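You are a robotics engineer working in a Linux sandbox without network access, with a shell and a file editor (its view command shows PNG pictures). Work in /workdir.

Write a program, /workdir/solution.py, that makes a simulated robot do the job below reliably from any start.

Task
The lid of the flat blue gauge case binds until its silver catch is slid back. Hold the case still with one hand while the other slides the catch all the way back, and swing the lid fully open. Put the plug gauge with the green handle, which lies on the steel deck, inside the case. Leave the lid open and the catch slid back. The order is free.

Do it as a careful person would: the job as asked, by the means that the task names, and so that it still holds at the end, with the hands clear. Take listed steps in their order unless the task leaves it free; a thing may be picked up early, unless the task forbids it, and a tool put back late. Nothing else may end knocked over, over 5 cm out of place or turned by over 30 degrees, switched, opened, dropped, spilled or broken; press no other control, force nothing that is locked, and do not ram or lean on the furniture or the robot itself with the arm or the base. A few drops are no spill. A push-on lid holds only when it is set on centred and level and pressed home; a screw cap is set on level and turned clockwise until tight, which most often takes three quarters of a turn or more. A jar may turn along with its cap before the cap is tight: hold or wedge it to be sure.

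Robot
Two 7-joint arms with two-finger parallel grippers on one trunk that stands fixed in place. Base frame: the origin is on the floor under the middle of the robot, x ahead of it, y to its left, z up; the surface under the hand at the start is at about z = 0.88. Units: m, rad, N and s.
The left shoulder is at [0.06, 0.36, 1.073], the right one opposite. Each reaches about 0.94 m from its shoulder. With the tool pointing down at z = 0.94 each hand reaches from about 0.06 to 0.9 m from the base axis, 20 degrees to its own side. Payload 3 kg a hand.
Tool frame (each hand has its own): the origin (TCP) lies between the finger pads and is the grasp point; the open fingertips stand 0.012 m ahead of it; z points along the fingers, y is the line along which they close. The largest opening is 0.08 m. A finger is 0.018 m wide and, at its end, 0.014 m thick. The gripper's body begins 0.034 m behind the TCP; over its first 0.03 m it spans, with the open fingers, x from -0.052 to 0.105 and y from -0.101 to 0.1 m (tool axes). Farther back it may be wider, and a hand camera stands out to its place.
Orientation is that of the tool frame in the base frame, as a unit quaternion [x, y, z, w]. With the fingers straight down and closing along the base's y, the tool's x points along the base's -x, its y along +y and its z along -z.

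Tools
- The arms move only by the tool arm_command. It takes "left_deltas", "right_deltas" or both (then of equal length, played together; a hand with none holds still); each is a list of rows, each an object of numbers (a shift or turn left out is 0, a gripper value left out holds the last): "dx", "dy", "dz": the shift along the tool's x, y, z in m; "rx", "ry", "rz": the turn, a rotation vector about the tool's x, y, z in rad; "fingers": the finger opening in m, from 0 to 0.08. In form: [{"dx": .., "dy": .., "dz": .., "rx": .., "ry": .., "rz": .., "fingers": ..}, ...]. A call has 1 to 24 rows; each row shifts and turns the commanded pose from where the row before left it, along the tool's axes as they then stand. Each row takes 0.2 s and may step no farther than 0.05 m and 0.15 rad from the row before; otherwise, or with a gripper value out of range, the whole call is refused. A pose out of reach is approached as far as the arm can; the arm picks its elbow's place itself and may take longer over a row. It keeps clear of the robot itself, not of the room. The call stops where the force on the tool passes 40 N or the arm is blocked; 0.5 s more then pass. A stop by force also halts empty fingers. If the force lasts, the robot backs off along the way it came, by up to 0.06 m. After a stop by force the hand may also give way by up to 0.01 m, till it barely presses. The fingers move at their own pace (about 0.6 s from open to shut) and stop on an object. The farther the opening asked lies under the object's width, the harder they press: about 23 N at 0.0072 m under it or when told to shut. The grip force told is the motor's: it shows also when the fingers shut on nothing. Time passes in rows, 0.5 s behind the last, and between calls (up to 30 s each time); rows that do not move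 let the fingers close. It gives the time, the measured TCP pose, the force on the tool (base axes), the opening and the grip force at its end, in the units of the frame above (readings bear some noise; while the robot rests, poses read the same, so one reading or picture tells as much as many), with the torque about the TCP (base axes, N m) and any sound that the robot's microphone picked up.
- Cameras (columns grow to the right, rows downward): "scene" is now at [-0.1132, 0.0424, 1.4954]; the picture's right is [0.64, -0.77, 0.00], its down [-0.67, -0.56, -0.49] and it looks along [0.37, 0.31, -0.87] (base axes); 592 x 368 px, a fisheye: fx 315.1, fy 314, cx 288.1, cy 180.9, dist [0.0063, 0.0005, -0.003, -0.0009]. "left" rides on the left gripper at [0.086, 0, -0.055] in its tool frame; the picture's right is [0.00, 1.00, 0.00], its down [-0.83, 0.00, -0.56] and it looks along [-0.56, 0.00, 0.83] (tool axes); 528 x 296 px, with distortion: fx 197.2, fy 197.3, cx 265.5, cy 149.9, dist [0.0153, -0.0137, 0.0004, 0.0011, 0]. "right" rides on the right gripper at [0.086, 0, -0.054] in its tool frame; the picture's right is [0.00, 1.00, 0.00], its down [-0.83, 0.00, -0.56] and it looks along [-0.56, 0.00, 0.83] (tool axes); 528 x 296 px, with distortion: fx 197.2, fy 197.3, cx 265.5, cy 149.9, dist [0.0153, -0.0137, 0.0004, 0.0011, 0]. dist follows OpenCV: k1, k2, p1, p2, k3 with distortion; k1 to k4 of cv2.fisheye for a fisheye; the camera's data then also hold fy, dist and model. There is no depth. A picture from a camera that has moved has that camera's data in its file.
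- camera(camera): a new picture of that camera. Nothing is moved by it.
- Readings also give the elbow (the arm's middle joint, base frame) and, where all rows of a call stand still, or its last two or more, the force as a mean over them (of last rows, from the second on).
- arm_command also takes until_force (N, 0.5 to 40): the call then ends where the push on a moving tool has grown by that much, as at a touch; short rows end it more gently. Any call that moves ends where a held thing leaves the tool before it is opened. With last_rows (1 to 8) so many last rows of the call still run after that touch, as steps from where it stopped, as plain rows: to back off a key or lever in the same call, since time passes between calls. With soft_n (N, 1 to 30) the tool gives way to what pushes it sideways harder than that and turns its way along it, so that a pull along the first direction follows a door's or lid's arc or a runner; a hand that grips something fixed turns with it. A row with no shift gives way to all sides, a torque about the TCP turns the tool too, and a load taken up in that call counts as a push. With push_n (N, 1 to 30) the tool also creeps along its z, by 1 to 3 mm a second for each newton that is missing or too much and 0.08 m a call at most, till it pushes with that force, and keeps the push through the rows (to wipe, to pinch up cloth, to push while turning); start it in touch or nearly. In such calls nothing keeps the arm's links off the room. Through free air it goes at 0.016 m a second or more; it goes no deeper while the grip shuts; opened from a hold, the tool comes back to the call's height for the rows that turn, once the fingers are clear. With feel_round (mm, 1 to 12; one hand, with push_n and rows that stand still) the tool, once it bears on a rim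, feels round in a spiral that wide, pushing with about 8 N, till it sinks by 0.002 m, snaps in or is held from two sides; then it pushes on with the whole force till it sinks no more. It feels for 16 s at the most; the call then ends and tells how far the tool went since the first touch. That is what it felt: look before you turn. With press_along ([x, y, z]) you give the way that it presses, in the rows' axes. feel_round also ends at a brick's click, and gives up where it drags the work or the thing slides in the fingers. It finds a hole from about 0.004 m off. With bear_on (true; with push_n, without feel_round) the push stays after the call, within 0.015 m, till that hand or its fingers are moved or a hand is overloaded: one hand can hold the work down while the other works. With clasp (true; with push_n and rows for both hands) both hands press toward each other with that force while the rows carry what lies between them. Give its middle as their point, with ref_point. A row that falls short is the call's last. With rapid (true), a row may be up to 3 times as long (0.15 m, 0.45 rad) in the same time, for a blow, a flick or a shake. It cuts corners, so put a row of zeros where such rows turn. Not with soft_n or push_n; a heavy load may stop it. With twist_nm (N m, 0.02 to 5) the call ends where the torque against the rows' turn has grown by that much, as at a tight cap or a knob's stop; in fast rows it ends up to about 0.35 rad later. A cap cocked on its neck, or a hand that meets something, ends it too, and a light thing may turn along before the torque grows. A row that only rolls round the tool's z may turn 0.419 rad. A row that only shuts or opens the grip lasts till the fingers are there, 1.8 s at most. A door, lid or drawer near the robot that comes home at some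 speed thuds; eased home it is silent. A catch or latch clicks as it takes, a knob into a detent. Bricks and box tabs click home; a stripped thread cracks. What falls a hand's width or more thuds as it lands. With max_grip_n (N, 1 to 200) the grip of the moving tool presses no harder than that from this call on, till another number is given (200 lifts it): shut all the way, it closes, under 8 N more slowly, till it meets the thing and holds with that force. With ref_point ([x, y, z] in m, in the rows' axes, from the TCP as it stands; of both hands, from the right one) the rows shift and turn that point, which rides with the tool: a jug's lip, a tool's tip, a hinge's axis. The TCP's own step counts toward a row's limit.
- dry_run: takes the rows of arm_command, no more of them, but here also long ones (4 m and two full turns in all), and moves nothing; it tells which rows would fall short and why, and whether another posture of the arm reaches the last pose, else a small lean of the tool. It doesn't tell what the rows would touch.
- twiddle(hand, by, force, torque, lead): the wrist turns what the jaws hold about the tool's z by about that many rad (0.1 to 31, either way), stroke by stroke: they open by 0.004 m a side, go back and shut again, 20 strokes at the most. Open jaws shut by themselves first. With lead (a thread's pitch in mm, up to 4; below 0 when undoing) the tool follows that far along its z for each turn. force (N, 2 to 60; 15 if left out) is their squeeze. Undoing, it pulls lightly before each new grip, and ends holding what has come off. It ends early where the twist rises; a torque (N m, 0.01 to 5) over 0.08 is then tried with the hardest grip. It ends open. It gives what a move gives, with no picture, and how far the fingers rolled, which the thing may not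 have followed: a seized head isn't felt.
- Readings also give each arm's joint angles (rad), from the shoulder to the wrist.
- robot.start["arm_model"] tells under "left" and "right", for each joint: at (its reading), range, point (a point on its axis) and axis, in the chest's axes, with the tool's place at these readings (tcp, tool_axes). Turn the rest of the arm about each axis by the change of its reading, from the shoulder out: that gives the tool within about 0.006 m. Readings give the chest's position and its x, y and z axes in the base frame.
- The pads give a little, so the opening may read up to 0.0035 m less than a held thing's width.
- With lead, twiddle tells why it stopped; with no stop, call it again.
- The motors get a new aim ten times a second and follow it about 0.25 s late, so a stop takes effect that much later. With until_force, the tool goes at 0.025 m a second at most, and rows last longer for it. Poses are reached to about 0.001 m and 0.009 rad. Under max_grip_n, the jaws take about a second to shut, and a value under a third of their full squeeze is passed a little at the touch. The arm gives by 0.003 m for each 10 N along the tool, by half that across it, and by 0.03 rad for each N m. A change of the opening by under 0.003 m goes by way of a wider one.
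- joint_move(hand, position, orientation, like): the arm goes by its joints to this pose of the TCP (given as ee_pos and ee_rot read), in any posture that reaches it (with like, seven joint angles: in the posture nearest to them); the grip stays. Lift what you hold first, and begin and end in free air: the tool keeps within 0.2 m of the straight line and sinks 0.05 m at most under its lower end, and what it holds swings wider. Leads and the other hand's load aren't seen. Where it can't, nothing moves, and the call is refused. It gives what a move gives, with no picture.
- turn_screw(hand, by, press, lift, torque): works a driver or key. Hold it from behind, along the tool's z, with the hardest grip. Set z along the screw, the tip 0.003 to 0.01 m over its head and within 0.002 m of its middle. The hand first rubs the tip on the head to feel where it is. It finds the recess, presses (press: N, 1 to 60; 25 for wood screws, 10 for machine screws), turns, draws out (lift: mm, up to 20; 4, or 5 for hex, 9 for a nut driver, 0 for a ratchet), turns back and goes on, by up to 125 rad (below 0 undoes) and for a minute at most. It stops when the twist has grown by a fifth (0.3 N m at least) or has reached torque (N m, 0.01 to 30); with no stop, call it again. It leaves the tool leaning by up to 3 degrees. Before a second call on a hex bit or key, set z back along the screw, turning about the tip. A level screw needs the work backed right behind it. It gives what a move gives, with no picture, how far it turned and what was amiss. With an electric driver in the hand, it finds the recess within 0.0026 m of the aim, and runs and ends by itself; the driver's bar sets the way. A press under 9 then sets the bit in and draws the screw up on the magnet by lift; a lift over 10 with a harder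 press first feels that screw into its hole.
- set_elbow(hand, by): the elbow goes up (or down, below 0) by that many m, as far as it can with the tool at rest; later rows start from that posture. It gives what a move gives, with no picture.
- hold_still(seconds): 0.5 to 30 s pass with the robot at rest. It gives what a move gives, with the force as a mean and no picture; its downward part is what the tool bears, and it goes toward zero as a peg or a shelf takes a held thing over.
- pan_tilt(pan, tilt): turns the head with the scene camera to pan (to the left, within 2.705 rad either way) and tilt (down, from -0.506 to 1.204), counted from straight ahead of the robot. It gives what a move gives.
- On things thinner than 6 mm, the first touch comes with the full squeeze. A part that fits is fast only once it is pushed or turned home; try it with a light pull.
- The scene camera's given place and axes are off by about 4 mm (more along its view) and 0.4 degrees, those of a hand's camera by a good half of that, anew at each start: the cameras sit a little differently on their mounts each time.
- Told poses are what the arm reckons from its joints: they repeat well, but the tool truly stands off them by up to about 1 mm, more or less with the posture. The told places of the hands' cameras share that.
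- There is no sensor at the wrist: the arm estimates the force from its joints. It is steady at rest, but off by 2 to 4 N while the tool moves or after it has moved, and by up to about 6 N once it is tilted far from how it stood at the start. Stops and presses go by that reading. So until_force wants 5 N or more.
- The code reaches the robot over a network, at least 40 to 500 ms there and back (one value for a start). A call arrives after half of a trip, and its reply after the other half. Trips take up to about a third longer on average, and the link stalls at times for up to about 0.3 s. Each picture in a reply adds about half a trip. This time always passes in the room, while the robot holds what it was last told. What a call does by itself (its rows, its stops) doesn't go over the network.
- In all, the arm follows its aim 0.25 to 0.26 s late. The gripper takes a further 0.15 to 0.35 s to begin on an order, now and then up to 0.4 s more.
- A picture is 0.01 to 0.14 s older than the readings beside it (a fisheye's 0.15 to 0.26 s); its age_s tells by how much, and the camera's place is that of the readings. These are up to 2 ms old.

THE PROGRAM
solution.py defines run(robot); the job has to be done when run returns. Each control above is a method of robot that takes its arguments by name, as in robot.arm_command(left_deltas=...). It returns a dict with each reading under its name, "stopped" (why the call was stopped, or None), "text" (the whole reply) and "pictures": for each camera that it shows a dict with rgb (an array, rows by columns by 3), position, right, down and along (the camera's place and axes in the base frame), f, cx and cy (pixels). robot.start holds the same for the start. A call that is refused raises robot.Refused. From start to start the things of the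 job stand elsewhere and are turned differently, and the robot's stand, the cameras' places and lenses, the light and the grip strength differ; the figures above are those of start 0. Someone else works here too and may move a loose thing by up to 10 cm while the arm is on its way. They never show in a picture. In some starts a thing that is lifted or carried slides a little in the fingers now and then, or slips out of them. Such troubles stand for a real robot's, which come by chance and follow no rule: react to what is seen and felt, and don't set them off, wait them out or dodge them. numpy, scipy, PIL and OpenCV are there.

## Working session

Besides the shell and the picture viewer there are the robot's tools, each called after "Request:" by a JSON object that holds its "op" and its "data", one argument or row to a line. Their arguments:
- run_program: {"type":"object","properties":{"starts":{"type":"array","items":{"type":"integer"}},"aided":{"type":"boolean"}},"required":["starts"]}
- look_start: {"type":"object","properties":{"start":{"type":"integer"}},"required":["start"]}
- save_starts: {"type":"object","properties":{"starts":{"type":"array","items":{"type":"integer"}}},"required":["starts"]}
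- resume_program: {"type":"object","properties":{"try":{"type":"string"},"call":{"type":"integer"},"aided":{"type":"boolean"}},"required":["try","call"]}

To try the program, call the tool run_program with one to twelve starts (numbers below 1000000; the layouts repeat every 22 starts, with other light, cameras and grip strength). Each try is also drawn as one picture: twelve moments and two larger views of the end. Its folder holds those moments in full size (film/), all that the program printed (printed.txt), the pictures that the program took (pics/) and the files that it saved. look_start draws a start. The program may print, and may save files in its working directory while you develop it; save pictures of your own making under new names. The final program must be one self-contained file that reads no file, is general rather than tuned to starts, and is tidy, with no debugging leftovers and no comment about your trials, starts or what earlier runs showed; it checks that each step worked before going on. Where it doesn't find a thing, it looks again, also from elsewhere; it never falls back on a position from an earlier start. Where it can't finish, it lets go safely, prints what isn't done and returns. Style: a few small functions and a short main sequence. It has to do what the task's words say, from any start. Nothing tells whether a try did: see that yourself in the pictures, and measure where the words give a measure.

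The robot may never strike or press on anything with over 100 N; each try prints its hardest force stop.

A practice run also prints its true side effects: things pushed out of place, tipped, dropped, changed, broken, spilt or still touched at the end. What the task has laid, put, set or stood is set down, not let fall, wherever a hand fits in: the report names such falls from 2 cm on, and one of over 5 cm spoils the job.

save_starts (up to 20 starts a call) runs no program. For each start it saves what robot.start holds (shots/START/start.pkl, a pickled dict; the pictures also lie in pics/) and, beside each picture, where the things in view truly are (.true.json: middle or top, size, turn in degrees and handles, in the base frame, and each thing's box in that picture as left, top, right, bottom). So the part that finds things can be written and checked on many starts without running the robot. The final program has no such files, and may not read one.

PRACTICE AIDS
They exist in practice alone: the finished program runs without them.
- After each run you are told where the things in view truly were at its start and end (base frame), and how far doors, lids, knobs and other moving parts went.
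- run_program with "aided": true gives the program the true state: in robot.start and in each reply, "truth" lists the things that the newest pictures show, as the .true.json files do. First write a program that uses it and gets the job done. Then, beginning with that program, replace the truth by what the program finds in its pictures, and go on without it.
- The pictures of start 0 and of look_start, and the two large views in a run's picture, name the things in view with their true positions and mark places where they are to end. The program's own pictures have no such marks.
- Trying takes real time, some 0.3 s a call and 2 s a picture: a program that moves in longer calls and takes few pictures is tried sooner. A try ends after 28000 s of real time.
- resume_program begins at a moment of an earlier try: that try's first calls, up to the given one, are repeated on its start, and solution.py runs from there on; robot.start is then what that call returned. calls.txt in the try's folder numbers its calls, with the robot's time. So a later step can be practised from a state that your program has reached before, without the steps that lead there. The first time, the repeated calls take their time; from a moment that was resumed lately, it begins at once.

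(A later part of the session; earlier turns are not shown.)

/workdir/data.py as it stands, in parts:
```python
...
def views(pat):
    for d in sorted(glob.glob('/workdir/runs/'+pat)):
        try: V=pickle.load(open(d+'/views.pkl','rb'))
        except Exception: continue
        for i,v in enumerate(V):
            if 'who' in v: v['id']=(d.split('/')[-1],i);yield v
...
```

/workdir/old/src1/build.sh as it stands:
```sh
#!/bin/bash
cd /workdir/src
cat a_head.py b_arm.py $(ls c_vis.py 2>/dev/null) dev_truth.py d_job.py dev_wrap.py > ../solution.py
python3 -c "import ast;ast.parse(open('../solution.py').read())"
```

View /workdir/pics/v.png

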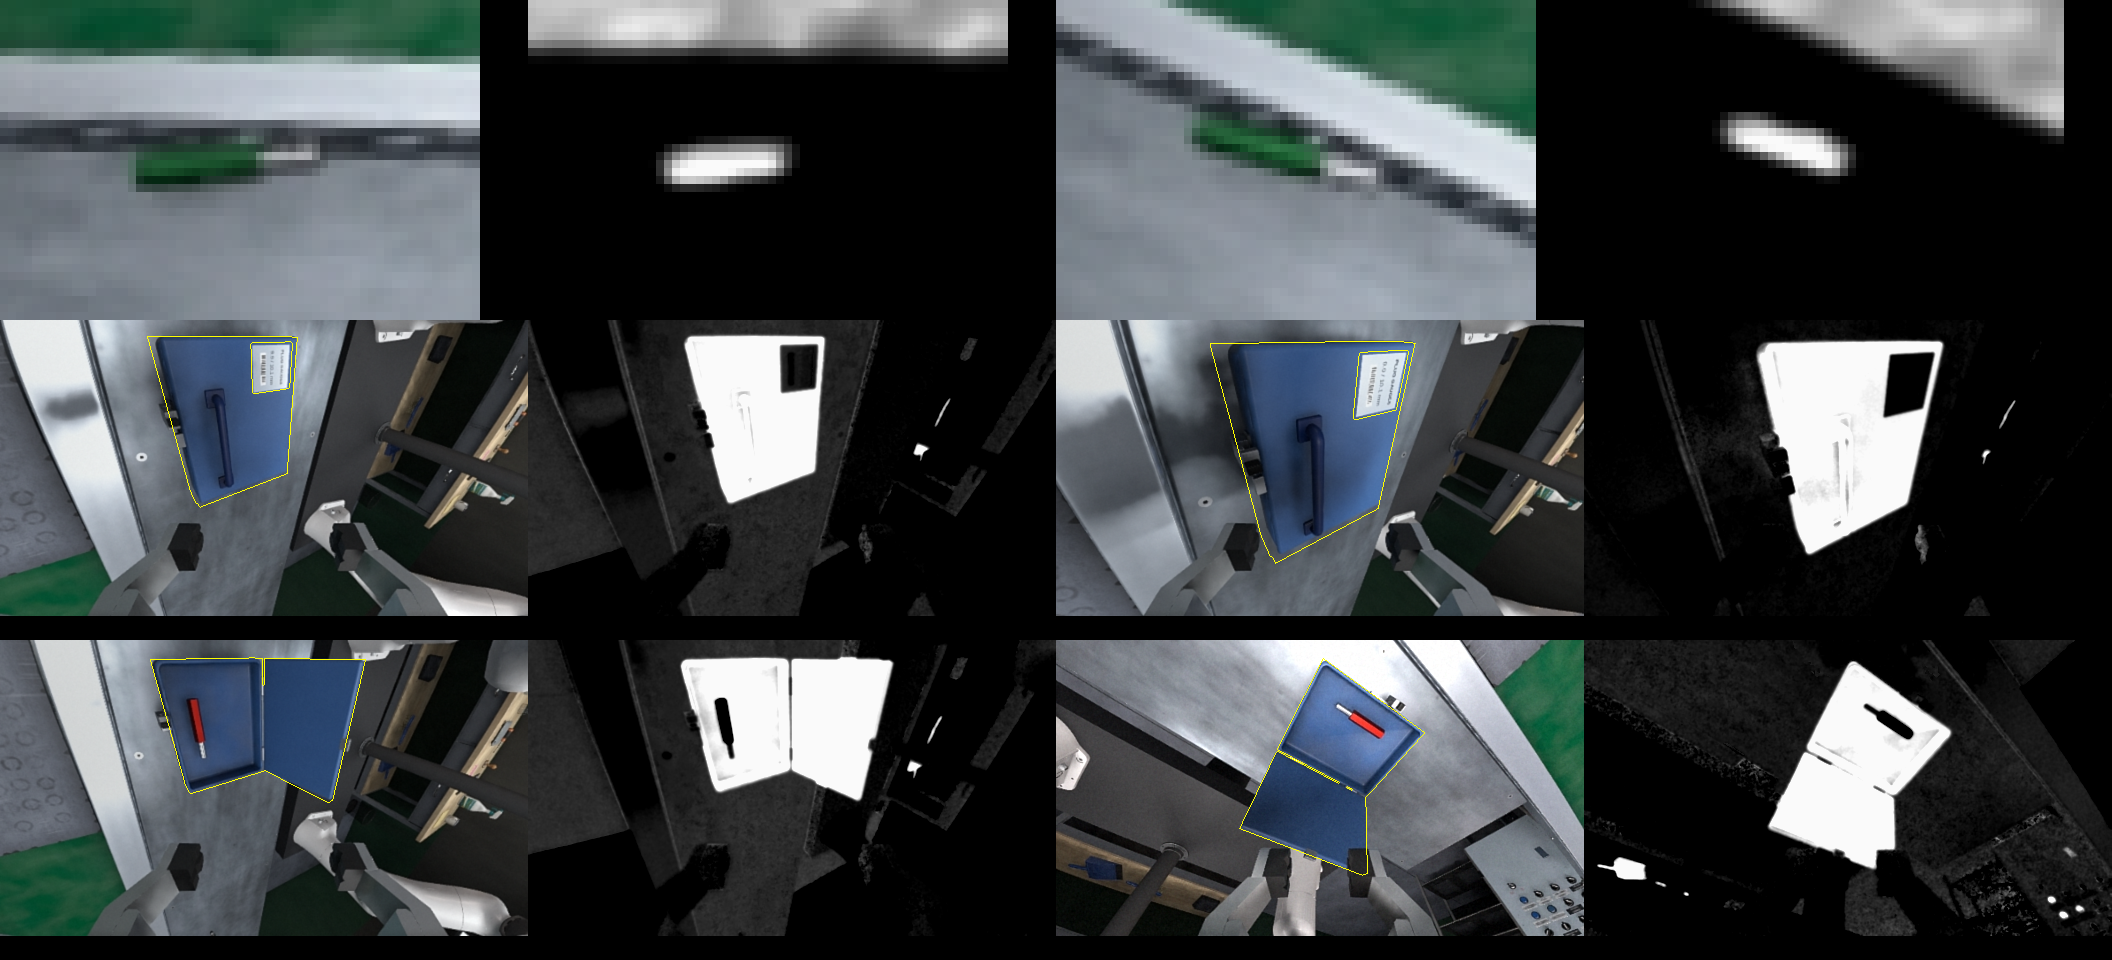

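```bash
cd /workdir/src && ls && cat build.sh && cat a_head* && cat c_vis.*py
```

```text
a_head.py
b_arm.py
build.sh
c_vis.py
c_vis0.txt
d_job.py
dev_truth.py
dev_wrap.py
#!/bin/bash
cd /workdir/src
if [ "$1" = final ]; then cat a_head.py c_vis.py b_arm.py d_job.py | sed -e :a -e '/^\n*$/{$d;N;ba' -e '}' > ../solution.py
else cat a_head.py c_vis.py b_arm.py d_job.py dev_wrap.py > ../solution.py; fi
python3 -c "import ast;ast.parse(open('../solution.py').read())"
"""Slide the gauge case's catch back, swing its lid open and lay the green plug gauge inside.

A place is (x, y, heading). The case's heading points from its hinge to its catch, and a fourth
number is its lid's angle. The gauge's place is its handle's middle, heading for its tip.
A pose is (position, rotation matrix) of a tool, and a path is a list of poses.
"""
from itertools import permutations, product

import cv2
import numpy as np
from scipy.optimize import minimize
from scipy.spatial.distance import cdist
from scipy.spatial.transform import Rotation

UP = np.array([0.0, 0.0, 1.0])
DECK, RAIL = 0.88, 0.894        # heights of the steel deck and of the rail between it and the belt
DEPTH = 0.285                   # the deck, from its near edge to the rail
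RIM, TOP = 0.908, 0.918         # heights of the case's rim and of its shut lid
HINGE, CATCH = -0.065, 0.069    # how far these lie ahead of the case's middle
TRAVEL = 0.022                  # the catch's way, to the case's right
OPEN = np.radians(105)          # the lid's stop
TIP = 0.012                     # fingertips, ahead of the TCP
CARRY, HOVER = 0.94, 1.12       # heights of the TCP for carrying and for looking
MARGIN = 0.004                  # least room between a hand and what it passes


class Trouble(Exception):
    """A step did not work out."""


def check(condition, complaint):
    if not condition:
        raise Trouble(complaint)


# ---------------------------------------------------------------- geometry

def turn(axes, angles):
    return Rotation.from_euler(axes, angles).as_matrix()


def lattice(xs, ys, zs):
    return np.stack(np.meshgrid(xs, ys, zs, indexing="ij"), axis=-1).reshape(-1, 3)


def at(place, points):
    """Base coordinates of points given ahead of and to the left of a place, and by height."""
    return np.asarray(points) @ turn("z", place[2]).T + [place[0], place[1], 0]


def on_lid(points, angle):
    """Where points of the shut lid are once it has swung by the angle."""
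    hinge = np.array([HINGE, 0, RIM])
    return (np.asarray(points) - hinge) @ turn("y", angle) + hinge


def aim(heading, lean=0.0, roll=0.0):
    """Fingers down, the hand leaning toward the heading, its camera that way but for the roll."""
    return turn("ZYZ", [heading, lean, roll]) @ np.diag([1.0, -1.0, -1.0])


def raised(pose, height):
    return np.r_[pose[0][:2], height], pose[1]


def shifted(pose, shift):
    return pose[0] + shift, pose[1]


def backed(pose, distance):
    return shifted(pose, -distance * pose[1][:, 2])


def subdivide(path, step):
    """The path with poses put in, so that none is more than a row from the one before."""
    poses = [path[0]]
    for (p0, r0), (p1, r1) in zip(path, path[1:]):
        spin = Rotation.from_matrix(r0.T @ r1).as_rotvec()
        count = int(max(np.linalg.norm(p1 - p0) / step, np.linalg.norm(spin) / 0.14)) + 1
        poses += [(p0 + k * (p1 - p0), r0 @ Rotation.from_rotvec(k * spin).as_matrix())
                  for k in np.arange(1, count + 1) / count]
    return poses


# ---------------------------------------------------------------- seeing

BASE = lattice((-0.063, 0.063), (-0.081, 0.081), (DECK + 0.002, RIM))
LID = lattice((-0.0635, 0.0615), (-0.0805, 0.0805), (RIM, TOP - 0.001))
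LABEL = lattice((-0.056, -0.013), (-0.076, -0.036), TOP)
HANDLE = lattice((-0.0275, 0.0275), (-0.006, 0.006), (DECK + 0.005, DECK + 0.012))


class View:
    """A new picture, balanced on its greys, with its camera's geometry."""

    def __init__(self, picture):
        self.picture, self.is_head = picture, picture["model"] == "fisheye"
        self.above_fingers = slice(None if self.is_head else int(picture["cy"] + 0.25 * picture["fy"]))
        rgb = cv2.GaussianBlur(picture["rgb"].astype(np.float32), (0, 0), 0.7) + 8
        tints = np.log(rgb[(rgb.min(2) > 50) & (rgb.max(2) < 255)][::9])
        tints, cast = tints - tints.mean(1, keepdims=True), np.zeros(3, np.float32)
        for _ in range(4):
            off = np.linalg.norm(tints - cast, axis=1)
            cast = np.median(tints[off <= np.quantile(off, 0.4)], axis=0)
        red, green, blue = np.moveaxis(np.log(rgb) - cast, 2, 0)
        blue = np.where(rgb[..., 2] > 250, np.maximum(blue, 2 * green - red), blue)    # overexposed
        self.light = green
        self.blue = np.clip(np.minimum(blue - red, 2 * (blue - green)), 0, 0.5)
        self.green = np.clip(green - np.maximum(red, blue), 0, 0.5)
        self.red = np.clip(red - np.maximum(green, blue) - 0.2, 0, 0.5)

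    def pixels(self, points):
        camera = self.picture
        x, y, z = np.array([camera["right"], camera["down"], camera["along"]]) @ (points - camera["position"]).T
        k, radius = camera["dist"], np.hypot(x, y) + 1e-9
        angle = np.arctan2(radius, z)
        if self.is_head:
            bent = angle * np.polyval([k[3], k[2], k[1], k[0], 1], angle ** 2)
        else:
            slope = np.tan(np.minimum(angle, 1.4))
            bent = slope * np.polyval([k[4], k[1], k[0], 1], np.minimum(slope ** 2, 2))
        return np.c_[camera["cx"] + camera["f"] * bent * x / radius, camera["cy"] + camera["fy"] * bent * y / radius]

    def sample(self, colour, place, xs, ys, height):
        """A colour's strength on a level grid about a place."""
        pixels = self.pixels(at(place, lattice(xs, ys, height))).reshape(len(xs), len(ys), 2)
        return cv2.remap(colour, np.float32(pixels), None, cv2.INTER_LINEAR)

    def blobs(self, colour, height):
        """The x and y of the points of each spot of a colour, taken to lie at a height over the bench."""
        xs, ys = np.arange(0.25, 0.85, 0.002), np.arange(-0.65, 0.85, 0.002)
        mask = self.sample(colour, (0, 0, 0), xs, ys, height) > 0.2
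        _, labels, stats, _ = cv2.connectedComponentsWithStats(np.uint8(mask))
        points = np.float32(lattice(xs, ys, height)[:, :2])
        return [points[labels.ravel() == i] for i in np.flatnonzero(stats[:, cv2.CC_STAT_AREA] > 40) if i]

    def sketch(self, patches):
        """Convex patches (corners, 1 to draw or 0 to wipe out) as this camera would show them."""
        mask = np.zeros(self.light.shape, np.uint8)
        for corners, shade in patches:
            cv2.fillConvexPoly(mask, cv2.convexHull(np.int32(16 * self.pixels(corners))), 255 * shade, cv2.LINE_AA, 4)
        return np.float32(mask) / 255

    def fit(self, colour, patches, guess, steps, blurs):
        """The place near a guess where a thing's patches best cover a colour, and how well (up to 1)."""
        steps = np.diag(steps)[np.nonzero(steps)]
        simplex = np.eye(len(steps) + 1, len(steps), -1)
        for blur in blurs:
            contrast = colour - cv2.GaussianBlur(colour, (0, 0), blur)
            best = minimize(lambda move: -np.vdot(self.sketch(patches(guess + move @ steps)), contrast), simplex[0],
                            method="Nelder-Mead", options={"initial_simplex": simplex, "xatol": 0.03, "fatol": np.inf})
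            guess, steps = guess + best.x @ steps, steps / 2
        mask, colour = self.sketch(patches(guess))[self.above_fingers], colour[self.above_fingers]
        near = cv2.GaussianBlur(mask, (0, 0), 2 * blurs[-1]) > 0.01
        return guess, np.corrcoef(mask[near], colour[near])[0, 1] if colour[near].any() else 0.0


def best_of(fits, least):
    return max([(None, least)] + fits, key=lambda fit: fit[1])[0]


def case_patches(case):
    patches = [(at(case, BASE), 1), (at(case, on_lid(LID, case[3])), 1)]
    return patches if case[3] > 0.2 else patches + [(at(case, LABEL), 0)]


def fit_case(view, guess, swing=0.0):
    return view.fit(view.blue, case_patches, guess, [0.02, 0.02, 0.2, swing], (10, 3) if view.is_head else (40, 14, 5))


def find_case(view, last):
    """The case, shut and anywhere or about as it was last seen; None if nothing blue has its shape."""
    guesses = [] if last is None else [last + [x, y, 0, 0] for x, y in product((-0.06, 0, 0.06), repeat=2)]
    for blob in view.blobs(view.blue, RIM):
        middle, size, angle = cv2.minAreaRect(blob)
        if min(size) > 0.1:
            guesses += [np.r_[middle, np.radians(angle + quarter), 0] for quarter in (0, 90, 180, 270)]
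    return best_of([fit_case(view, guess) for guess in guesses], 0.8)


def find_catch(view, case):
    """How far back the catch's dark tab stands."""
    ways = np.linspace(-0.004, TRAVEL + 0.004, 61)
    light = view.sample(view.light, case, (0.067, 0.0695, 0.072), -ways, TOP + 0.008).mean(0)
    return ways[light <= 0.7 * light.min() + 0.3 * np.median(light)].mean()


def find_gauge(view):
    """The gauge, by its green handle; its tip is at the end where round steel makes stripes of light."""
    fits = []
    for blob in view.blobs(view.green, DECK + 0.007):
        middle, size, angle = cv2.minAreaRect(blob)
        if 0.035 < max(size) < 0.09 and min(size) < 0.035:
            guess = np.r_[middle, np.radians(angle + 90 * (size[1] > size[0]))]
            fits.append(view.fit(view.green, lambda place: [(at(place, HANDLE), 1)], guess, [0.004, 0.004, 0.1], (4,)))
    gauge = best_of(fits, 0.65)
    if gauge is None:
        return None
    tip = np.linspace(0.035, 0.048, 10), np.linspace(-0.007, 0.007, 15), DECK + 0.008
    return max(gauge, gauge + [0, 0, np.pi], key=lambda place: view.sample(view.light, place, *tip).mean(0).std())


def find_rail(view):
    """The x of the rail's near face, from the green belt behind it."""
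    edges = [np.quantile(blob[:, 0], 0.01) for blob in view.blobs(view.green, RAIL) if len(blob) > 3000]
    return min(edges) - 0.049 if edges else None


def find_panel(view):
    """The y of the control panel's side, from its red stop button at the deck's left end."""
    buttons = [blob.mean(0) for blob in view.blobs(view.red, 0.965)]
    return min((y - 0.062 for x, y in buttons if x < 0.6 and y > 0.55), default=None)
```

```bash
cd /workdir/src && cat b_arm* && cat dev_wrap*
```

```text
# ---------------------------------------------------------------- arms

class Arm:
    """One arm with its gripper and camera."""

    def __init__(self, robot, side):
        self.robot, self.side, self.reply = robot, side, robot.start
        self.sign = 1 if side == "left" else -1
        self.model = {key: np.array(value) for key, value in robot.start["arm_model"][side].items()}
        self.chest = np.array(robot.start["chest position"])

    def read(self, name):
        return self.reply[f"{self.side}_{name}"]

    @property
    def pose(self):
        return np.array(self.read("ee_pos")), Rotation.from_quat(self.read("ee_rot")).as_matrix()

    def kinematics(self, joints):
        """The tool's position, rotation and Jacobian, and the joints' places."""
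        model, rotation, shift, points, axes = self.model, np.eye(3), self.chest, [], []
        spins = Rotation.from_rotvec(model["axis"] * (joints - model["at"])[:, None]).as_matrix()
        for point, axis, spin in zip(model["point"], model["axis"], spins):
            points.append(rotation @ point + shift)
            axes.append(rotation @ axis)
            rotation = rotation @ spin
            shift = points[-1] - rotation @ point
        tcp = rotation @ model["tcp"] + shift
        jacobian = np.hstack([np.cross(axes, tcp - points), axes]).T
        return tcp, rotation @ model["tool_axes"].T, jacobian, np.array(points)

    def outline(self, joints):
        """Middles of balls of 0.055 m that fill the wrist, the forearm and its inward plate."""
        tcp, rotation, jacobian, points = self.kinematics(joints)
        forearm = np.linspace(points[4], points[3], 8)
        wrist = tcp - np.outer([0.13, 0.17, 0.21, 0.25], rotation[:, 2])
        return np.vstack([wrist, forearm, forearm[:5] - 0.07 * self.sign * jacobian[3:, 5]])

    def track(self, joints, path):
        """The joint angles along a path, or None where it is out of reach."""
        angles = []
        for position, rotation in subdivide(path, 0.04):
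            for _ in range(25):
                tcp, axes, jacobian, _ = self.kinematics(joints)
                error = np.r_[position - tcp, Rotation.from_matrix(rotation @ axes.T).as_rotvec()]
                if np.abs(error).max() < 1e-3:
                    break
                change = jacobian.T @ np.linalg.solve(jacobian @ jacobian.T + 1e-4 * np.eye(6), error)
                joints = joints + change / max(1, np.abs(change).max() / 0.4)
            else:
                return None
            angles.append(joints)
        return np.array(angles)

    def plan(self, path):
        """How freely the arm can follow a path (below 0: not at all), and the joint angles along it."""
        position, rotation = path[0]
        out = position - self.chest - self.model["point"][0]
        bearing = np.arctan2(out[1], out[0])
        roll = self.sign * (np.arctan2(rotation[1, 0], rotation[0, 0]) - bearing - np.pi)
        low, high = self.model["range"].T
        best = (-1.0, None)
        for swivel in (0.0, 0.6, -0.6):
            seed = [-self.sign * bearing - swivel, 0.3, swivel, 1.8, 0, 1.5, (roll + 3.93) % (2 * np.pi) - 3.93]
            angles = self.track(np.array(seed), path)
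            if angles is not None:
                stretch, bend = angles[:, 3].min() - 0.45, angles[:, 5].min() + 0.05
                ease = min((angles - low).min(), (high - angles).min(), stretch, bend, 0.5)
                best = max(best, (ease - 0.05 * abs(swivel), angles), key=lambda option: option[0])
            if best[0] > 0.45:
                break
        return best

    def command(self, rows, **options):
        self.reply = self.robot.arm_command(**{f"{self.side}_deltas": rows}, **options)
        return not self.reply["stopped"]

    def follow(self, path, step=0.04, **options):
        """Move along a path; tell whether the hand got to its end."""
        poses, rows = subdivide([self.pose] + path, step), []
        for (p0, r0), (p1, r1) in zip(poses, poses[1:]):
            delta = np.r_[r0.T @ (p1 - p0), Rotation.from_matrix(r0.T @ r1).as_rotvec()]
            rows.append(dict(zip(("dx", "dy", "dz", "rx", "ry", "rz"), delta.tolist())))
        done = all(self.command(rows[i:i + 24], **options) for i in range(0, len(rows), 24))
        return done and np.linalg.norm(self.pose[0] - path[-1][0]) < 0.01

    def move(self, path, step=0.04):
        check(self.follow(path, step), f"the {self.side} hand did not get to where it was sent")

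    def ease(self, pose):
        """Go the last bit slowly, ready to stop at a touch; tell whether the way was free."""
        return self.follow([pose], 0.003, until_force=9)

    def pressing(self, force):
        """The options that make a call press straight down."""
        return {"push_n": force, "press_along": (-self.pose[1][2]).tolist()}

    def grip(self, opening):
        """Set the fingers; tell how far apart they came to rest."""
        self.command([{"fingers": opening}, {}])
        return self.read("gripper_width")

    def withdraw(self):
        """Back the hand out of its work and up into free air."""
        if self.pose[0][2] < 1.02:
            self.follow([backed(self.pose, 0.1)])
        if self.pose[0][2] < HOVER - 0.02:
            self.follow([raised(self.pose, HOVER)])

    def begin(self, path):
        """Go through free air to a path's first pose, in the posture that suits the path."""
        ease, angles = self.plan(path)
        check(ease >= 0, f"the {self.side} arm cannot reach its work")
        self.withdraw()
        self.reply = self.robot.joint_move(hand=self.side, position=path[0][0].tolist(), like=angles[0].tolist(),
                                           orientation=Rotation.from_matrix(path[0][1]).as_quat().tolist())
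        check(not self.reply["stopped"], f"the {self.side} arm was stopped on its way")

    def park(self):
        position = np.array([0.34, 0.55 * self.sign, 1.22])
        if np.linalg.norm(self.pose[0] - position) > 0.01:
            self.begin([(position, aim(np.pi + 0.5 * self.sign))])

    def look(self):
        return View(self.robot.camera(camera=self.side)["pictures"][self.side])


# ---- development wrapper
import pickle as _pickle, sys as _sys, traceback as _tb, time as _time
_run = run
_VIEWS = []
TR = {}
def _who():
    return [x.name for x in _tb.extract_stack()[:-2] if x.filename.endswith('solution.py') and x.name not in ('run', 'command', '<genexpr>', 'attempt', 'follow', 'look')]
class _Spy:
    def __init__(s, robot):
        s._r = robot; s.start = robot.start; s.Refused = robot.Refused; s.n = 0; s.t = 0
        s._truth(robot.start)
    def _truth(s, r):
        for t in r.get('truth', []): TR[t['name']] = t
    def __getattr__(s, name):
        f = getattr(s._r, name)
        def call(**kw):
            s.n += 1
            who = _who()
            try: r = f(**kw)
            except s._r.Refused as e:
                print(s.n, name, 'REFUSED', e); raise
            s._truth(r)
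            if name == 'camera':
                T = {t['name']: t for t in r.get('truth', [])}
                _VIEWS.append(dict(r['pictures'][kw['camera']], cam=kw['camera'], truth=dict(TR), seen=list(T), who=who, n=s.n))
                c, k, l, g, d = (T.get(x) for x in ('blue gauge case', 'gauge case catch', 'gauge case lid', 'green plug gauge', 'red plug gauge'))
                print(s.n, 'PIC', len(_VIEWS) - 1, kw['camera'], '/'.join(who), *(['case', c['centre'], c['yaw'], c['tilt']] if c else []), *(['catch', k['now']] if k else []), *(['lid', l['now']] if l else []), *(['green', g['centre'], g['yaw'] + 90, g['tilt']] if g else []))
            else:
                h = kw.get('hand') or ('left' if 'left_deltas' in kw else 'right')
                extra = [l[-60:] for l in r['text'].split('\n') if 'heard' in l or 'reach' in l]
                print(s.n, r['time_s'], name[:5], h[0], '/'.join(who), r[h + '_ee_pos'], 'F', r[h + '_force'], 'w', r[h + '_gripper_width'], r[h + '_grasp_force'], ('STOP ' + r['stopped'][:90]) if r['stopped'] else '', *extra)
            return r
        return call
def _show(name, fmt):
    f = globals()[name]
    def g(*a, **k):
        t = _time.process_time(); r = f(*a, **k)
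        if not (name == 'fit_case' and 'find_case' in _who()): print('#  ', name, None if r is None else fmt(r), f'{_time.process_time() - t:.1f}s')
        return r
    globals()[name] = g
_pl = lambda c: [round(float(x), 4) for x in c[:2]] + [round(float(x), 1) for x in (np.degrees(c[2:]) + 180) % 360 - 180]
_show('find_case', _pl); _show('fit_case', lambda r: (_pl(r[0]), round(float(r[1]), 2)))
_show('find_gauge', lambda g: _pl(np.r_[at(g, [0.0125, 0, 0])[:2], g[2]]))
for _n in ('find_catch', 'find_rail', 'find_panel'): _show(_n, lambda x: round(float(x), 4))
_show('plan_catch', lambda r: (r[0].side, r[1])); _show('plan_pull', lambda r: (r[0].side, r[1].round(2).tolist(), r[2].round(3).tolist()))
_show('plan_carry', lambda r: (r[0].side, round(float(np.degrees(r[1]))), r[2], [p.round(3).tolist() for p, _ in r[3][2:-1]]))
def run(robot):
    out = _sys.stdout
    _sys.stdout = open('log.txt', 'w', buffering=1)
    try: _run(_Spy(robot))
    finally:
        _pickle.dump(_VIEWS, open('views.pkl', 'wb'))
        _sys.stdout = out
        print(''.join(l for l in open('log.txt') if l[0] not in '0123456789#' or ('STOP' in l and 'as much as' not in l) or 'heard' in l or 'REFUSED' in l or 'plan_pull' in l)[:1500])
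```

```bash
cd /workdir/src && cat d_job*
```

```text
# ---------------------------------------------------------------- the hands' ways

HAND = np.array([                                           # boxes in the tool frame
    [(-0.009, -0.029, -0.005), (0.009, 0.029, TIP)],        # fingertips
    [(-0.011, -0.04, -0.034), (0.011, 0.04, -0.005)],       # fingers
    [(-0.022, -0.101, -0.11), (0.022, 0.101, -0.034)],      # body
    [(-0.052, -0.02, -0.11), (0.11, 0.02, -0.04)],          # camera and mounts
    [(-0.05, -0.05, -0.3), (0.05, 0.05, -0.1)],             # wrist
    [(-0.04, -0.008, 0.0), (0.04, 0.008, 0.014)]])          # gauge, if held


def obstacles(case, rail, panel):
    """Points on the case's rim, catch and open lid, on the rail and on the panel."""
    xs, ys = np.linspace(-0.063, 0.063, 15), np.linspace(-0.081, 0.081, 19)
    parts = [lattice(xs, ys[::18], RIM), lattice(xs[::14], ys, RIM), lattice((0.064, 0.074), -TRAVEL, 0.928),
             on_lid(lattice(np.r_[xs, 0.07], ys, (RIM, TOP + 0.012)), OPEN)]
    return np.vstack([at(case, np.vstack(parts)), lattice(rail, np.arange(-0.6, 0.8, 0.008), RAIL),
                      lattice(np.arange(rail - DEPTH, rail, 0.01), panel, (0.9, 0.93, 0.96))])


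def is_clear(path, points, boxes=HAND):
    """Whether the hand's boxes keep off the points all along a path."""
    for position, rotation in subdivide(path, 0.01):
        local = ((points - position) @ rotation)[:, None]
        if np.linalg.norm(local - np.clip(local, boxes[:, 0], boxes[:, 1]), axis=2).min() < MARGIN:
            return False
    return True


def fingertips(point, rotation):
    """The pose that puts the shut fingers' lowest edge at a point's height, their middle over it."""
    drop = np.abs(rotation[2, :2]) @ [0.009, 0.014]
    return point + drop * UP - TIP * rotation[:, 2], rotation


def hold_path(case, side):
    """Down onto the back of the lid, leaning away from the catch and, if asked, to one side."""
    touch = fingertips(at(case, [-0.038, -0.04 * side, TOP]), aim(case[2] + np.pi + 0.8 * side, 0.55, -0.8 * side))
    return [raised(touch, 1.05), touch]


def catch_path(case, travel=0.0):
    """Down around the catch's tab, leaning away from the case, and along to a little past its stop."""
    grasp, past = (fingertips(at(case, [CATCH, -way, TOP + 0.002]), aim(case[2], 0.3)) for way in (travel, TRAVEL + 0.007))
    return [backed(grasp, 0.11), grasp, past]


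def lid_path(case, roll):
    """One slanted finger pad goes under the lid's tongue, carries it up and pushes the lid home."""
    rotation = aim(case[2], 0.56, roll)
    to_tcp = -0.035 * aim(case[2], 0.56)[:, 0] - TIP * rotation[:, 2]
    swing = []
    for angle in np.linspace(0, 111, 19):
        edge = [np.interp(angle, [0, 30, 58, 75], [0.0642, 0.0611, 0.06, 0.05]), 0.003,
                np.interp(angle, [0, 30, 58], [RIM - 0.0046, RIM - 0.0012, RIM])]
        swing.append((at(case, on_lid(edge, np.radians(angle)) - [0.002, 0, 0]) + to_tcp, rotation))
    before = shifted(swing[0], 0.015 * turn("z", case[2])[:, 0])
    return [raised(before, 1.05), before] + swing


def pull_path(gauge, rotation, shift):
    """Shut fingers down onto the gauge's handle and along the deck."""
    press = fingertips(at(gauge, [0.008, 0, DECK + 0.014]), rotation)
    return [raised(backed(press, 0.07), HOVER), backed(press, 0.07), press, shifted(press, shift)]


def pick_path(gauge, heading):
    """Down around the gauge's middle, the hand along it and nearest to a heading, and up again."""
    pick = at(gauge, [0.0125, 0, DECK + TIP + 0.002]), aim(gauge[2] + np.pi * round((heading - gauge[2]) / np.pi))
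    return [raised(pick, HOVER), pick, raised(pick, CARRY)]


def lay_path(case, side):
    """Down into the case, aslant behind the red gauge, where the hand clears the open lid."""
    lay = at(case, [-0.01, 0.04 * side, DECK + TIP + 0.005]), aim(case[2] + 0.54 * side)
    return [raised(lay, CARRY), lay]


def routes(lifted, arrived, case):
    """Ways to carry the gauge, low ones first: straight, in from a side, round the lid, over the catch or lid."""
    yield []
    for side in (1, -1):
        yield [(at(case, [0.03, 0.2 * side, CARRY]), arrived[1])]
    for side in (1, -1):
        yield [(at(case, [x, 0.145 * side, CARRY]), aim(case[2] + side * np.pi / 2)) for x in (-0.21, 0.03)]
    for height in (0.952, 1.06):
        yield [raised(lifted, height), raised(arrived, height)]


def is_inside(gauge, case):
    ends = (at(gauge, [[-0.0275, 0, 0], [0.04, 0, 0]]) - at(case, [0, 0, 0])) @ turn("z", case[2])
    return (np.abs(ends[:, :2]) < [0.062, 0.081]).all()


# ---------------------------------------------------------------- choosing

def plan_catch(arms, case):
    """Which arm holds, from which side, and which one slides, with room between their wrists."""
    options = []
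    for (holder, slider), side in product(permutations(arms), (0, 1, -1)):
        hold_ease, holding = holder.plan(hold_path(case, side))
        slide_ease, sliding = slider.plan(catch_path(case))
        if min(hold_ease, slide_ease) >= 0:
            room = cdist(holder.outline(holding[-1]), np.vstack([slider.outline(q) for q in sliding])).min() - 0.11
            options.append((min(hold_ease, slide_ease, 6 * room) + room, holder, side, slider))
    check(options, "the case is out of reach of both hands together")
    return max(options, key=lambda option: option[0])[1:]


def plan_carry(arms, headings, gauge, case, walls):
    """The arm, the hand's heading, the side of the case and the path to take the gauge there, or None."""
    points, options = obstacles(case, *walls), []
    for heading, side in product(headings, (1, -1)):
        pick, lay = pick_path(gauge, heading), lay_path(case, side)
        for rank, via in enumerate(routes(pick[-1], lay[0], case)):
            over_deck = all(0 < walls[0] - position[0] < DEPTH - 0.02 for position, _ in via)
            if over_deck and is_clear(pick + via + lay[:1], points):
                options += [(rank, arm, heading, side, pick + via + lay) for arm in arms]
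    eases = [(arm.plan(path)[0], rank, arm, heading, side, path) for rank, arm, heading, side, path in options]
    best = max(eases, key=lambda option: (option[0] >= 0, min(option[0], 0.3) - 0.05 * option[1]), default=(-1,))
    return best[2:] if best[0] >= 0 else None


def plan_pull(arms, gauge, case, walls):
    """The arm, its rotation and the shift that bring the gauge farthest into the open."""
    points = obstacles(case, *walls)

    def openness(shift):
        end = at(gauge, [0.0125, 0, 0]) + shift
        room = min(cdist([end[:2]], points[:, :2]).min(), 2 * (end[0] - walls[0] + DEPTH - 0.02), 0.12)
        return room - 0.1 * np.linalg.norm(shift) - 0.05 * np.linalg.norm(end[:2] - case[:2])

    compass = np.arange(12) * np.pi / 6
    shifts = sorted((length * turn("z", way)[:, 0] for way in compass for length in (0.03, 0.06, 0.09)), key=openness)
    for shift, lean, heading in product(shifts[:-13:-1], (0, 0.5), gauge[2] + compass):
        path = pull_path(gauge, aim(heading, lean), shift)
        if is_clear(path, points, HAND[:-1]):
            for arm in arms:
                if arm.plan(path)[0] > 0.1:
                    return arm, aim(heading, lean), shift
    raise Trouble("no hand can get at the gauge")


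# ---------------------------------------------------------------- the job

class Job:
    """The steps of the job, and what has last been seen of the case, the gauge and the walls about them."""

    def __init__(self, robot):
        self.robot, self.arms = robot, [Arm(robot, "left"), Arm(robot, "right")]
        self.case = self.gauge = self.walls = None

    def clear_hands(self):
        for arm in self.arms:
            arm.withdraw()
        for arm in self.arms:
            arm.park()

    def views(self):
        """Pictures of the deck, from the head and then from the hands."""
        for pan in (0.1, 0.6, -0.4):
            self.robot.pan_tilt(pan=pan, tilt=0.85)
            yield View(self.robot.camera(camera="scene")["pictures"]["scene"])
        for arm, y in product(self.arms, (0.4, 0.1)):
            self.clear_hands()
            arm.begin([(np.array([0.5, y * arm.sign, 1.2]), aim(np.pi))])
            yield arm.look()

    def survey(self):
        self.clear_hands()
        finders = {"case": lambda view: find_case(view, self.case), "gauge": find_gauge, "rail": find_rail,
                   "panel": find_panel}
        found = {}
        for view in self.views():
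            found.update({name: place for name, find in finders.items()
                          if name not in found and (place := find(view)) is not None})
            if len(found) == len(finders):
                break
        self.clear_hands()
        check(len(found) == len(finders), "not found: " + ", ".join(finders.keys() - found.keys()))
        self.case, self.gauge, self.walls = found["case"], found["gauge"], np.array([found["rail"], found["panel"]])

    def see_case(self, arm, swing=0.0):
        view = arm.look()
        case, match = fit_case(view, self.case, swing)
        check(match > 0.55 and np.linalg.norm(case[:2] - self.case[:2]) < 0.035, "the case is not where it was")
        self.case = case
        return view

    def see_gauge(self, arm):
        gauge = find_gauge(arm.look())
        check(gauge is not None and np.linalg.norm(gauge[:2] - self.gauge[:2]) < 0.035, "the gauge is not where it was")
        self.walls += gauge[:2] - self.gauge[:2]
        self.gauge = gauge

    def hold_case(self, arm, side):
        arm.grip(0)
        arm.begin(hold_path(self.case, side))
        self.see_case(arm)
        arm.move([raised(hold_path(self.case, side)[1], 0.98)])
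        self.see_case(arm)
        touch = hold_path(self.case, side)[1]
        arm.move([shifted(touch, 0.015 * UP)])
        arm.ease(touch)
        arm.command([{}] * 6, bear_on=True, **arm.pressing(18))
        check(abs(arm.pose[0][2] - touch[0][2]) < 0.012 and arm.read("force")[2] > 9, "the case is not held")

    def slide_catch(self):
        holder, side, slider = plan_catch(self.arms, self.case)
        self.hold_case(holder, side)
        slider.grip(0.025)
        slider.begin(catch_path(self.case))
        view = self.see_case(slider)
        hover, grasp, past = catch_path(self.case, min(find_catch(view, self.case) + 0.002, TRAVEL))
        slider.move([backed(grasp, 0.02)])
        check(slider.ease(grasp), "something is in the way at the catch")
        if slider.grip(0) > 0.002:
            slider.follow([past], 0.0015, until_force=9)
        slider.grip(0.025)
        slider.move([backed(slider.pose, 0.04), hover])
        view = self.see_case(slider)
        check(find_catch(view, self.case) > TRAVEL - 0.002, "the catch is not all the way back")

    def pull_gauge(self):
        """Draw the gauge out of a tight spot under the fingertips."""
        self.clear_hands()
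        arm, rotation, shift = plan_pull(self.arms, self.gauge, self.case, self.walls)
        arm.grip(0)
        arm.begin(pull_path(self.gauge, rotation, shift))
        self.see_gauge(arm)
        arm.move(pull_path(self.gauge, rotation, shift)[1:2])
        self.see_gauge(arm)
        press = pull_path(self.gauge, rotation, shift)[2]
        arm.move([backed(press, 0.025)])
        arm.ease(press)
        arm.command([{}] * 3, **arm.pressing(8))
        arm.follow([shifted(arm.pose, shift)], 0.005, **arm.pressing(8))

    def free_gauge(self):
        """See to it that the gauge can be picked up with the lid open; tell how."""
        for _ in range(3):
            plan = plan_carry(self.arms, self.gauge[2] + np.array([0, np.pi]), self.gauge, self.case, self.walls)
            if plan:
                return plan
            self.pull_gauge()
            self.survey()
        raise Trouble("the gauge stays in a tight spot")

    def open_lid(self):
        arm, roll = max(product(self.arms, (np.pi / 2, -np.pi / 2)),
                        key=lambda way: way[0].plan(lid_path(self.case, way[1]))[0])
        arm.grip(0.07)
        arm.begin(lid_path(self.case, roll))
        self.see_case(arm)
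        arm.move([raised(lid_path(self.case, roll)[1], 0.975)])
        self.see_case(arm)
        _, before, under, *swing = lid_path(self.case, roll)
        arm.move([shifted(before, 0.012 * UP)])
        check(arm.ease(before), "something is in the way before the lid")
        arm.move([under], 0.004)
        self.case[3] = OPEN
        arm.move(swing)
        clear = shifted(swing[-1], 0.012 * turn("z", self.case[2])[:, 0])
        arm.move([clear], 0.003)
        arm.move([backed(clear, 0.07), raised(before, HOVER)])
        self.see_case(arm, swing=0.2)
        check(abs(self.case[3] - OPEN) < 0.07, "the lid is not fully open")

    def grasp_gauge(self):
        """Take the gauge by its middle; tell the arm and the path on into the case."""
        arm, heading, side, path = self.free_gauge()
        arm.grip(0.03)
        arm.begin([raised(path[-1], HOVER)])
        self.see_case(arm)
        arm.begin(path)
        self.see_gauge(arm)
        arm.move([raised(pick_path(self.gauge, heading)[1], 1.0)])
        self.see_gauge(arm)
        plan = plan_carry([arm], [heading], self.gauge, self.case, self.walls)
        if plan:
            _, pick, *carry = plan[-1]
            arm.move([raised(pick, 0.92)])
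        if not plan or not arm.ease(pick):
            self.pull_gauge()
            raise Trouble("the gauge lay in a tight spot")
        check(0.008 < arm.grip(0) < 0.018, "the fingers missed the gauge")
        return arm, pick, carry

    def stow_gauge(self):
        if is_inside(self.gauge, self.case):
            return
        arm, pick, (*carry, lay) = self.grasp_gauge()
        try:
            arm.move(carry, 0.02)
            arm.move([raised(lay, 0.928)])
            arm.ease(lay)
            if arm.pose[0][2] > lay[0][2] + 0.011:
                arm.move(carry[::-1], 0.02)
                raise Trouble("the gauge did not go down into the case")
        finally:
            if arm.read("gripper_width") > 0.005 and arm.pose[0][2] > lay[0][2] + 0.011:
                arm.ease(raised(arm.pose, pick[0][2]))
            arm.grip(0.02)
        arm.withdraw()
        self.see_case(arm)
        gauge = find_gauge(arm.look())
        check(gauge is not None and is_inside(gauge, self.case), "the gauge is not seen in the case")

    def attempt(self, step):
        """Look over the deck and do a step, afresh if it goes wrong; tell whether it is done."""
        for _ in range(4):
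            try:
                self.survey()
                step()
                return True
            except (Trouble, self.robot.Refused) as trouble:
                print(f"{step.__name__}: {trouble}")
        return False


def run(robot):
    job = Job(robot)
    steps = [job.slide_catch, job.free_gauge, job.open_lid, job.stow_gauge]
    while steps and job.attempt(steps[0]):
        steps.pop(0)
    job.clear_hands()
    print("Not done: " + ", ".join(step.__name__ for step in steps) if steps else "Done.")
```

```bash
cd /workdir && ls && cat data.py && cat tv8.py && ls -d runs/* 2>/dev/null | tail -30; nproc
```

```text
__pycache__
data.py
guard.py
guard2.py
kin.py
lib.py
mont.py
old
pics
place_opt.py
plan0.py
plan1.py
runs
sh.py
shots
solution.py
src
start0
t.py
tab.py
tp.py
tp2.py
tv1.py
tv2.py
tv3.py
tv4.py
tv5.py
tv6.py
tv7.py
tv8.py
vis.py
import pickle,glob,json
exec(open('/workdir/src/a_head.py').read());exec(open('/workdir/src/c_vis.py').read())
from vis import tile
np.set_printoptions(precision=3,suppress=True,linewidth=170)
def views(pat):
    for d in sorted(glob.glob('/workdir/runs/'+pat)):
        try: V=pickle.load(open(d+'/views.pkl','rb'))
        except Exception: continue
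        for i,v in enumerate(V):
            if 'who' in v: v['id']=(d.split('/')[-1],i);yield v
def shots(cams=('scene',)):
    for d in sorted(glob.glob('/workdir/shots/*'),key=lambda x:int(x.split('/')[-1])):
        s=pickle.load(open(d+'/start.pkl','rb'));T={}
        for c in('scene','left','right'):
            for t in json.load(open(f'{d}/pics/000_{c}.true.json'))['things']: T.setdefault(t['name'],t)
        for c in cams:
            yield dict(s['pictures'][c],cam=c,truth=T,seen=[t['name'] for t in json.load(open(f'{d}/pics/000_{c}.true.json'))['things']],who=['start'],id=('shot'+d.split('/')[-1],c))
def tcase(v):
    T=v['truth'];c=T['blue gauge case'];return np.r_[c['centre'][:2],np.radians(c['yaw']),np.radians(T['gauge case lid']['now'])]
def tgauge(v):
    g=v['truth']['green plug gauge'];return np.r_[g['centre'][:2],np.radians(g['yaw']+90)]
from data import *
import sys
for v in views(sys.argv[1]):
    if v['id'][1]!=0: continue
    V=View(v);T=v['truth'];e=T.get('belt emergency stop');t=T.get('empty graphite tray')
    rail=e['centre'][0]+0.181 if e else t['centre'][0]-0.132;panel=e['centre'][1]-0.065 if e else t['centre'][1]+0.795
    g=find_gauge(V);tg=tgauge(v);d=g[:2]-at(tg,[-0.0125,0,0])[:2];c=find_case(V,None)
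    print(v['id'],((c-tcase(v))[:2]*1000).round(),(d*1000).round(),round((find_rail(V)-rail-d[0])*1000,1),round((find_panel(V)-panel-d[1])*1000,1))
runs/003_start20
runs/004_start20
runs/005_start20
runs/006_start20
runs/007_start20
runs/008_start20
runs/009_start20
runs/010_start20
runs/011_start20
runs/012_start20
runs/013_start20
runs/014_start16
runs/015_start20
runs/016_start20
runs/017_start20
runs/018_start0
runs/018_start10
runs/018_start11
runs/018_start12
runs/018_start15
runs/018_start2
runs/018_start3
runs/018_start4
runs/018_start5
runs/018_start6
runs/018_start7
runs/018_start9
runs/019_start1
runs/019_start8
2
```

```bash
cd /workdir && cat tv5.py; cat vis.py; cat > tv9.py <<'E'
from data import *
import data,sys,collections
# hand views of the case: error along the case's axes as function of the base's bottom
rows=[v for p in sys.argv[1:] for v in views(p) if v['cam']!='scene' and 'blue gauge case' in v['seen'] and 'see_gauge' not in v['who']]
print(len(rows))
cnt=collections.Counter(tuple(v['who']) for v in rows);print(cnt)
E
python3 tv9.py '018*' '019*'
```

```text
from data import *
import time,sys,warnings
rng=np.random.default_rng(0)
res={}
for v in views('018*'):
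    i=v['id'][1];key=i
    if v['who'][0]=='stow_gauge' and v['who'][1]=='see_case' and v['position'][2]>1.1: key=18
    elif i not in (1,2,3,10,11,13): continue
    V=View(v);t=tcase(v)
    for d in (0.0,0.02,0.04,0.06,0.1):
        a=rng.uniform(0,7);g=t+np.r_[d*np.cos(a),d*np.sin(a),rng.normal(0,0.07),0]
        c,q=fit_case(V,g)
        e=np.linalg.norm(c[:2]-t[:2]);m=np.linalg.norm(c[:2]-g[:2])
        res.setdefault(key,[]).append((d,e,m,q,np.degrees(abs(c[2]-t[2]))))
for k,r in res.items():
    r=np.array(r);ok=(r[:,1]<0.007)&(r[:,4]<3)
    print(k,'conv',[round(ok[r[:,0]==d].mean(),2) for d in np.unique(r[:,0])],'q good',r[ok,3].min().round(2),'bad',r[~ok][:,[0,1,2,3]].round(2).tolist())
import numpy as np,cv2
def project(pic,P):
    P=np.asarray(P,float);d=P-np.asarray(pic['position'])
    x=d@pic['right'];y=d@pic['down'];z=d@pic['along']
    k=pic['dist']
    if pic['model']=='fisheye':
        r=np.hypot(x,y)+1e-12;t=np.arctan2(r,z);t2=t*t
        s=t*(1+k[0]*t2+k[1]*t2**2+k[2]*t2**3+k[3]*t2**4)/r
        u,v=x*s,y*s
    else:
        z=np.maximum(z,1e-6);a,b=x/z,y/z;r2=a*a+b*b
        s=1+k[0]*r2+k[1]*r2**2+k[4]*r2**3
        u=a*s+2*k[2]*a*b+k[3]*(r2+2*a*a);v=b*s+k[2]*(r2+2*b*b)+2*k[3]*a*b
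    return np.stack([pic['cx']+pic['f']*u,pic['cy']+pic['fy']*v],-1)
def ray(pic,uv):
    K=np.array([[pic['f'],0,pic['cx']],[0,pic['fy'],pic['cy']],[0,0,1]])
    uv=np.asarray(uv,float).reshape(-1,1,2)
    if pic['model']=='fisheye': n=cv2.fisheye.undistortPoints(uv,K,np.array(pic['dist']))
    else: n=cv2.undistortPoints(uv,K,np.array(pic['dist']))
    n=n.reshape(-1,2)
    d=n[:,:1]*pic['right']+n[:,1:]*pic['down']+pic['along']
    return d/np.linalg.norm(d,axis=1,keepdims=True)
def plane(pic,o,a,b,ra,rb,res):
    A,B=np.meshgrid(np.arange(ra[0],ra[1],res),np.arange(rb[0],rb[1],res))
    P=o+A[...,None]*a+B[...,None]*b
    uv=project(pic,P).astype(np.float32)
    return cv2.remap(pic['rgb'][:,:,::-1],uv[...,0],uv[...,1],cv2.INTER_CUBIC)
def grid(im,ra,rb,res,step=0.01):
    im=im.copy()
    for x in np.arange(np.ceil(ra[0]/step)*step,ra[1],step):
        i=int(round((x-ra[0])/res));cv2.line(im,(i,0),(i,8),(0,255,255),1);cv2.putText(im,str(int(round(x*1000))),(i-8,20),0,0.33,(0,255,255),1)
        for y in np.arange(np.ceil(rb[0]/step)*step,rb[1],step):
            cv2.circle(im,(i,int(round((y-rb[0])/res))),1,(0,0,255),-1)
    for y in np.arange(np.ceil(rb[0]/step)*step,rb[1],step):
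        i=int(round((y-rb[0])/res));cv2.line(im,(0,i),(8,i),(0,255,255),1);cv2.putText(im,str(int(round(y*1000))),(10,i+4),0,0.33,(0,255,255),1)
    return im
def tile(ims,cols):
    h=max(i.shape[0] for i in ims);w=max(i.shape[1] for i in ims)
    ims=[np.pad(i,((0,h-i.shape[0]),(0,w-i.shape[1]),(0,0))) for i in ims]
    while len(ims)%cols: ims.append(ims[0]*0)
    return np.vstack([np.hstack(ims[i:i+cols]) for i in range(0,len(ims),cols)])
226
Counter({('slide_catch', 'see_case', 'look'): 96, ('open_lid', 'see_case', 'look'): 48, ('stow_gauge', 'see_case', 'look'): 38, ('stow_gauge', 'look'): 20, ('open_lid', 'see_case'): 6, ('slide_catch', 'hold_case', 'see_case'): 4, ('slide_catch', 'see_case'): 4, ('stow_gauge', 'grasp_gauge', 'see_case'): 4, ('survey', 'views'): 2, ('stow_gauge', 'see_case'): 2, ('stow_gauge',): 2})
```

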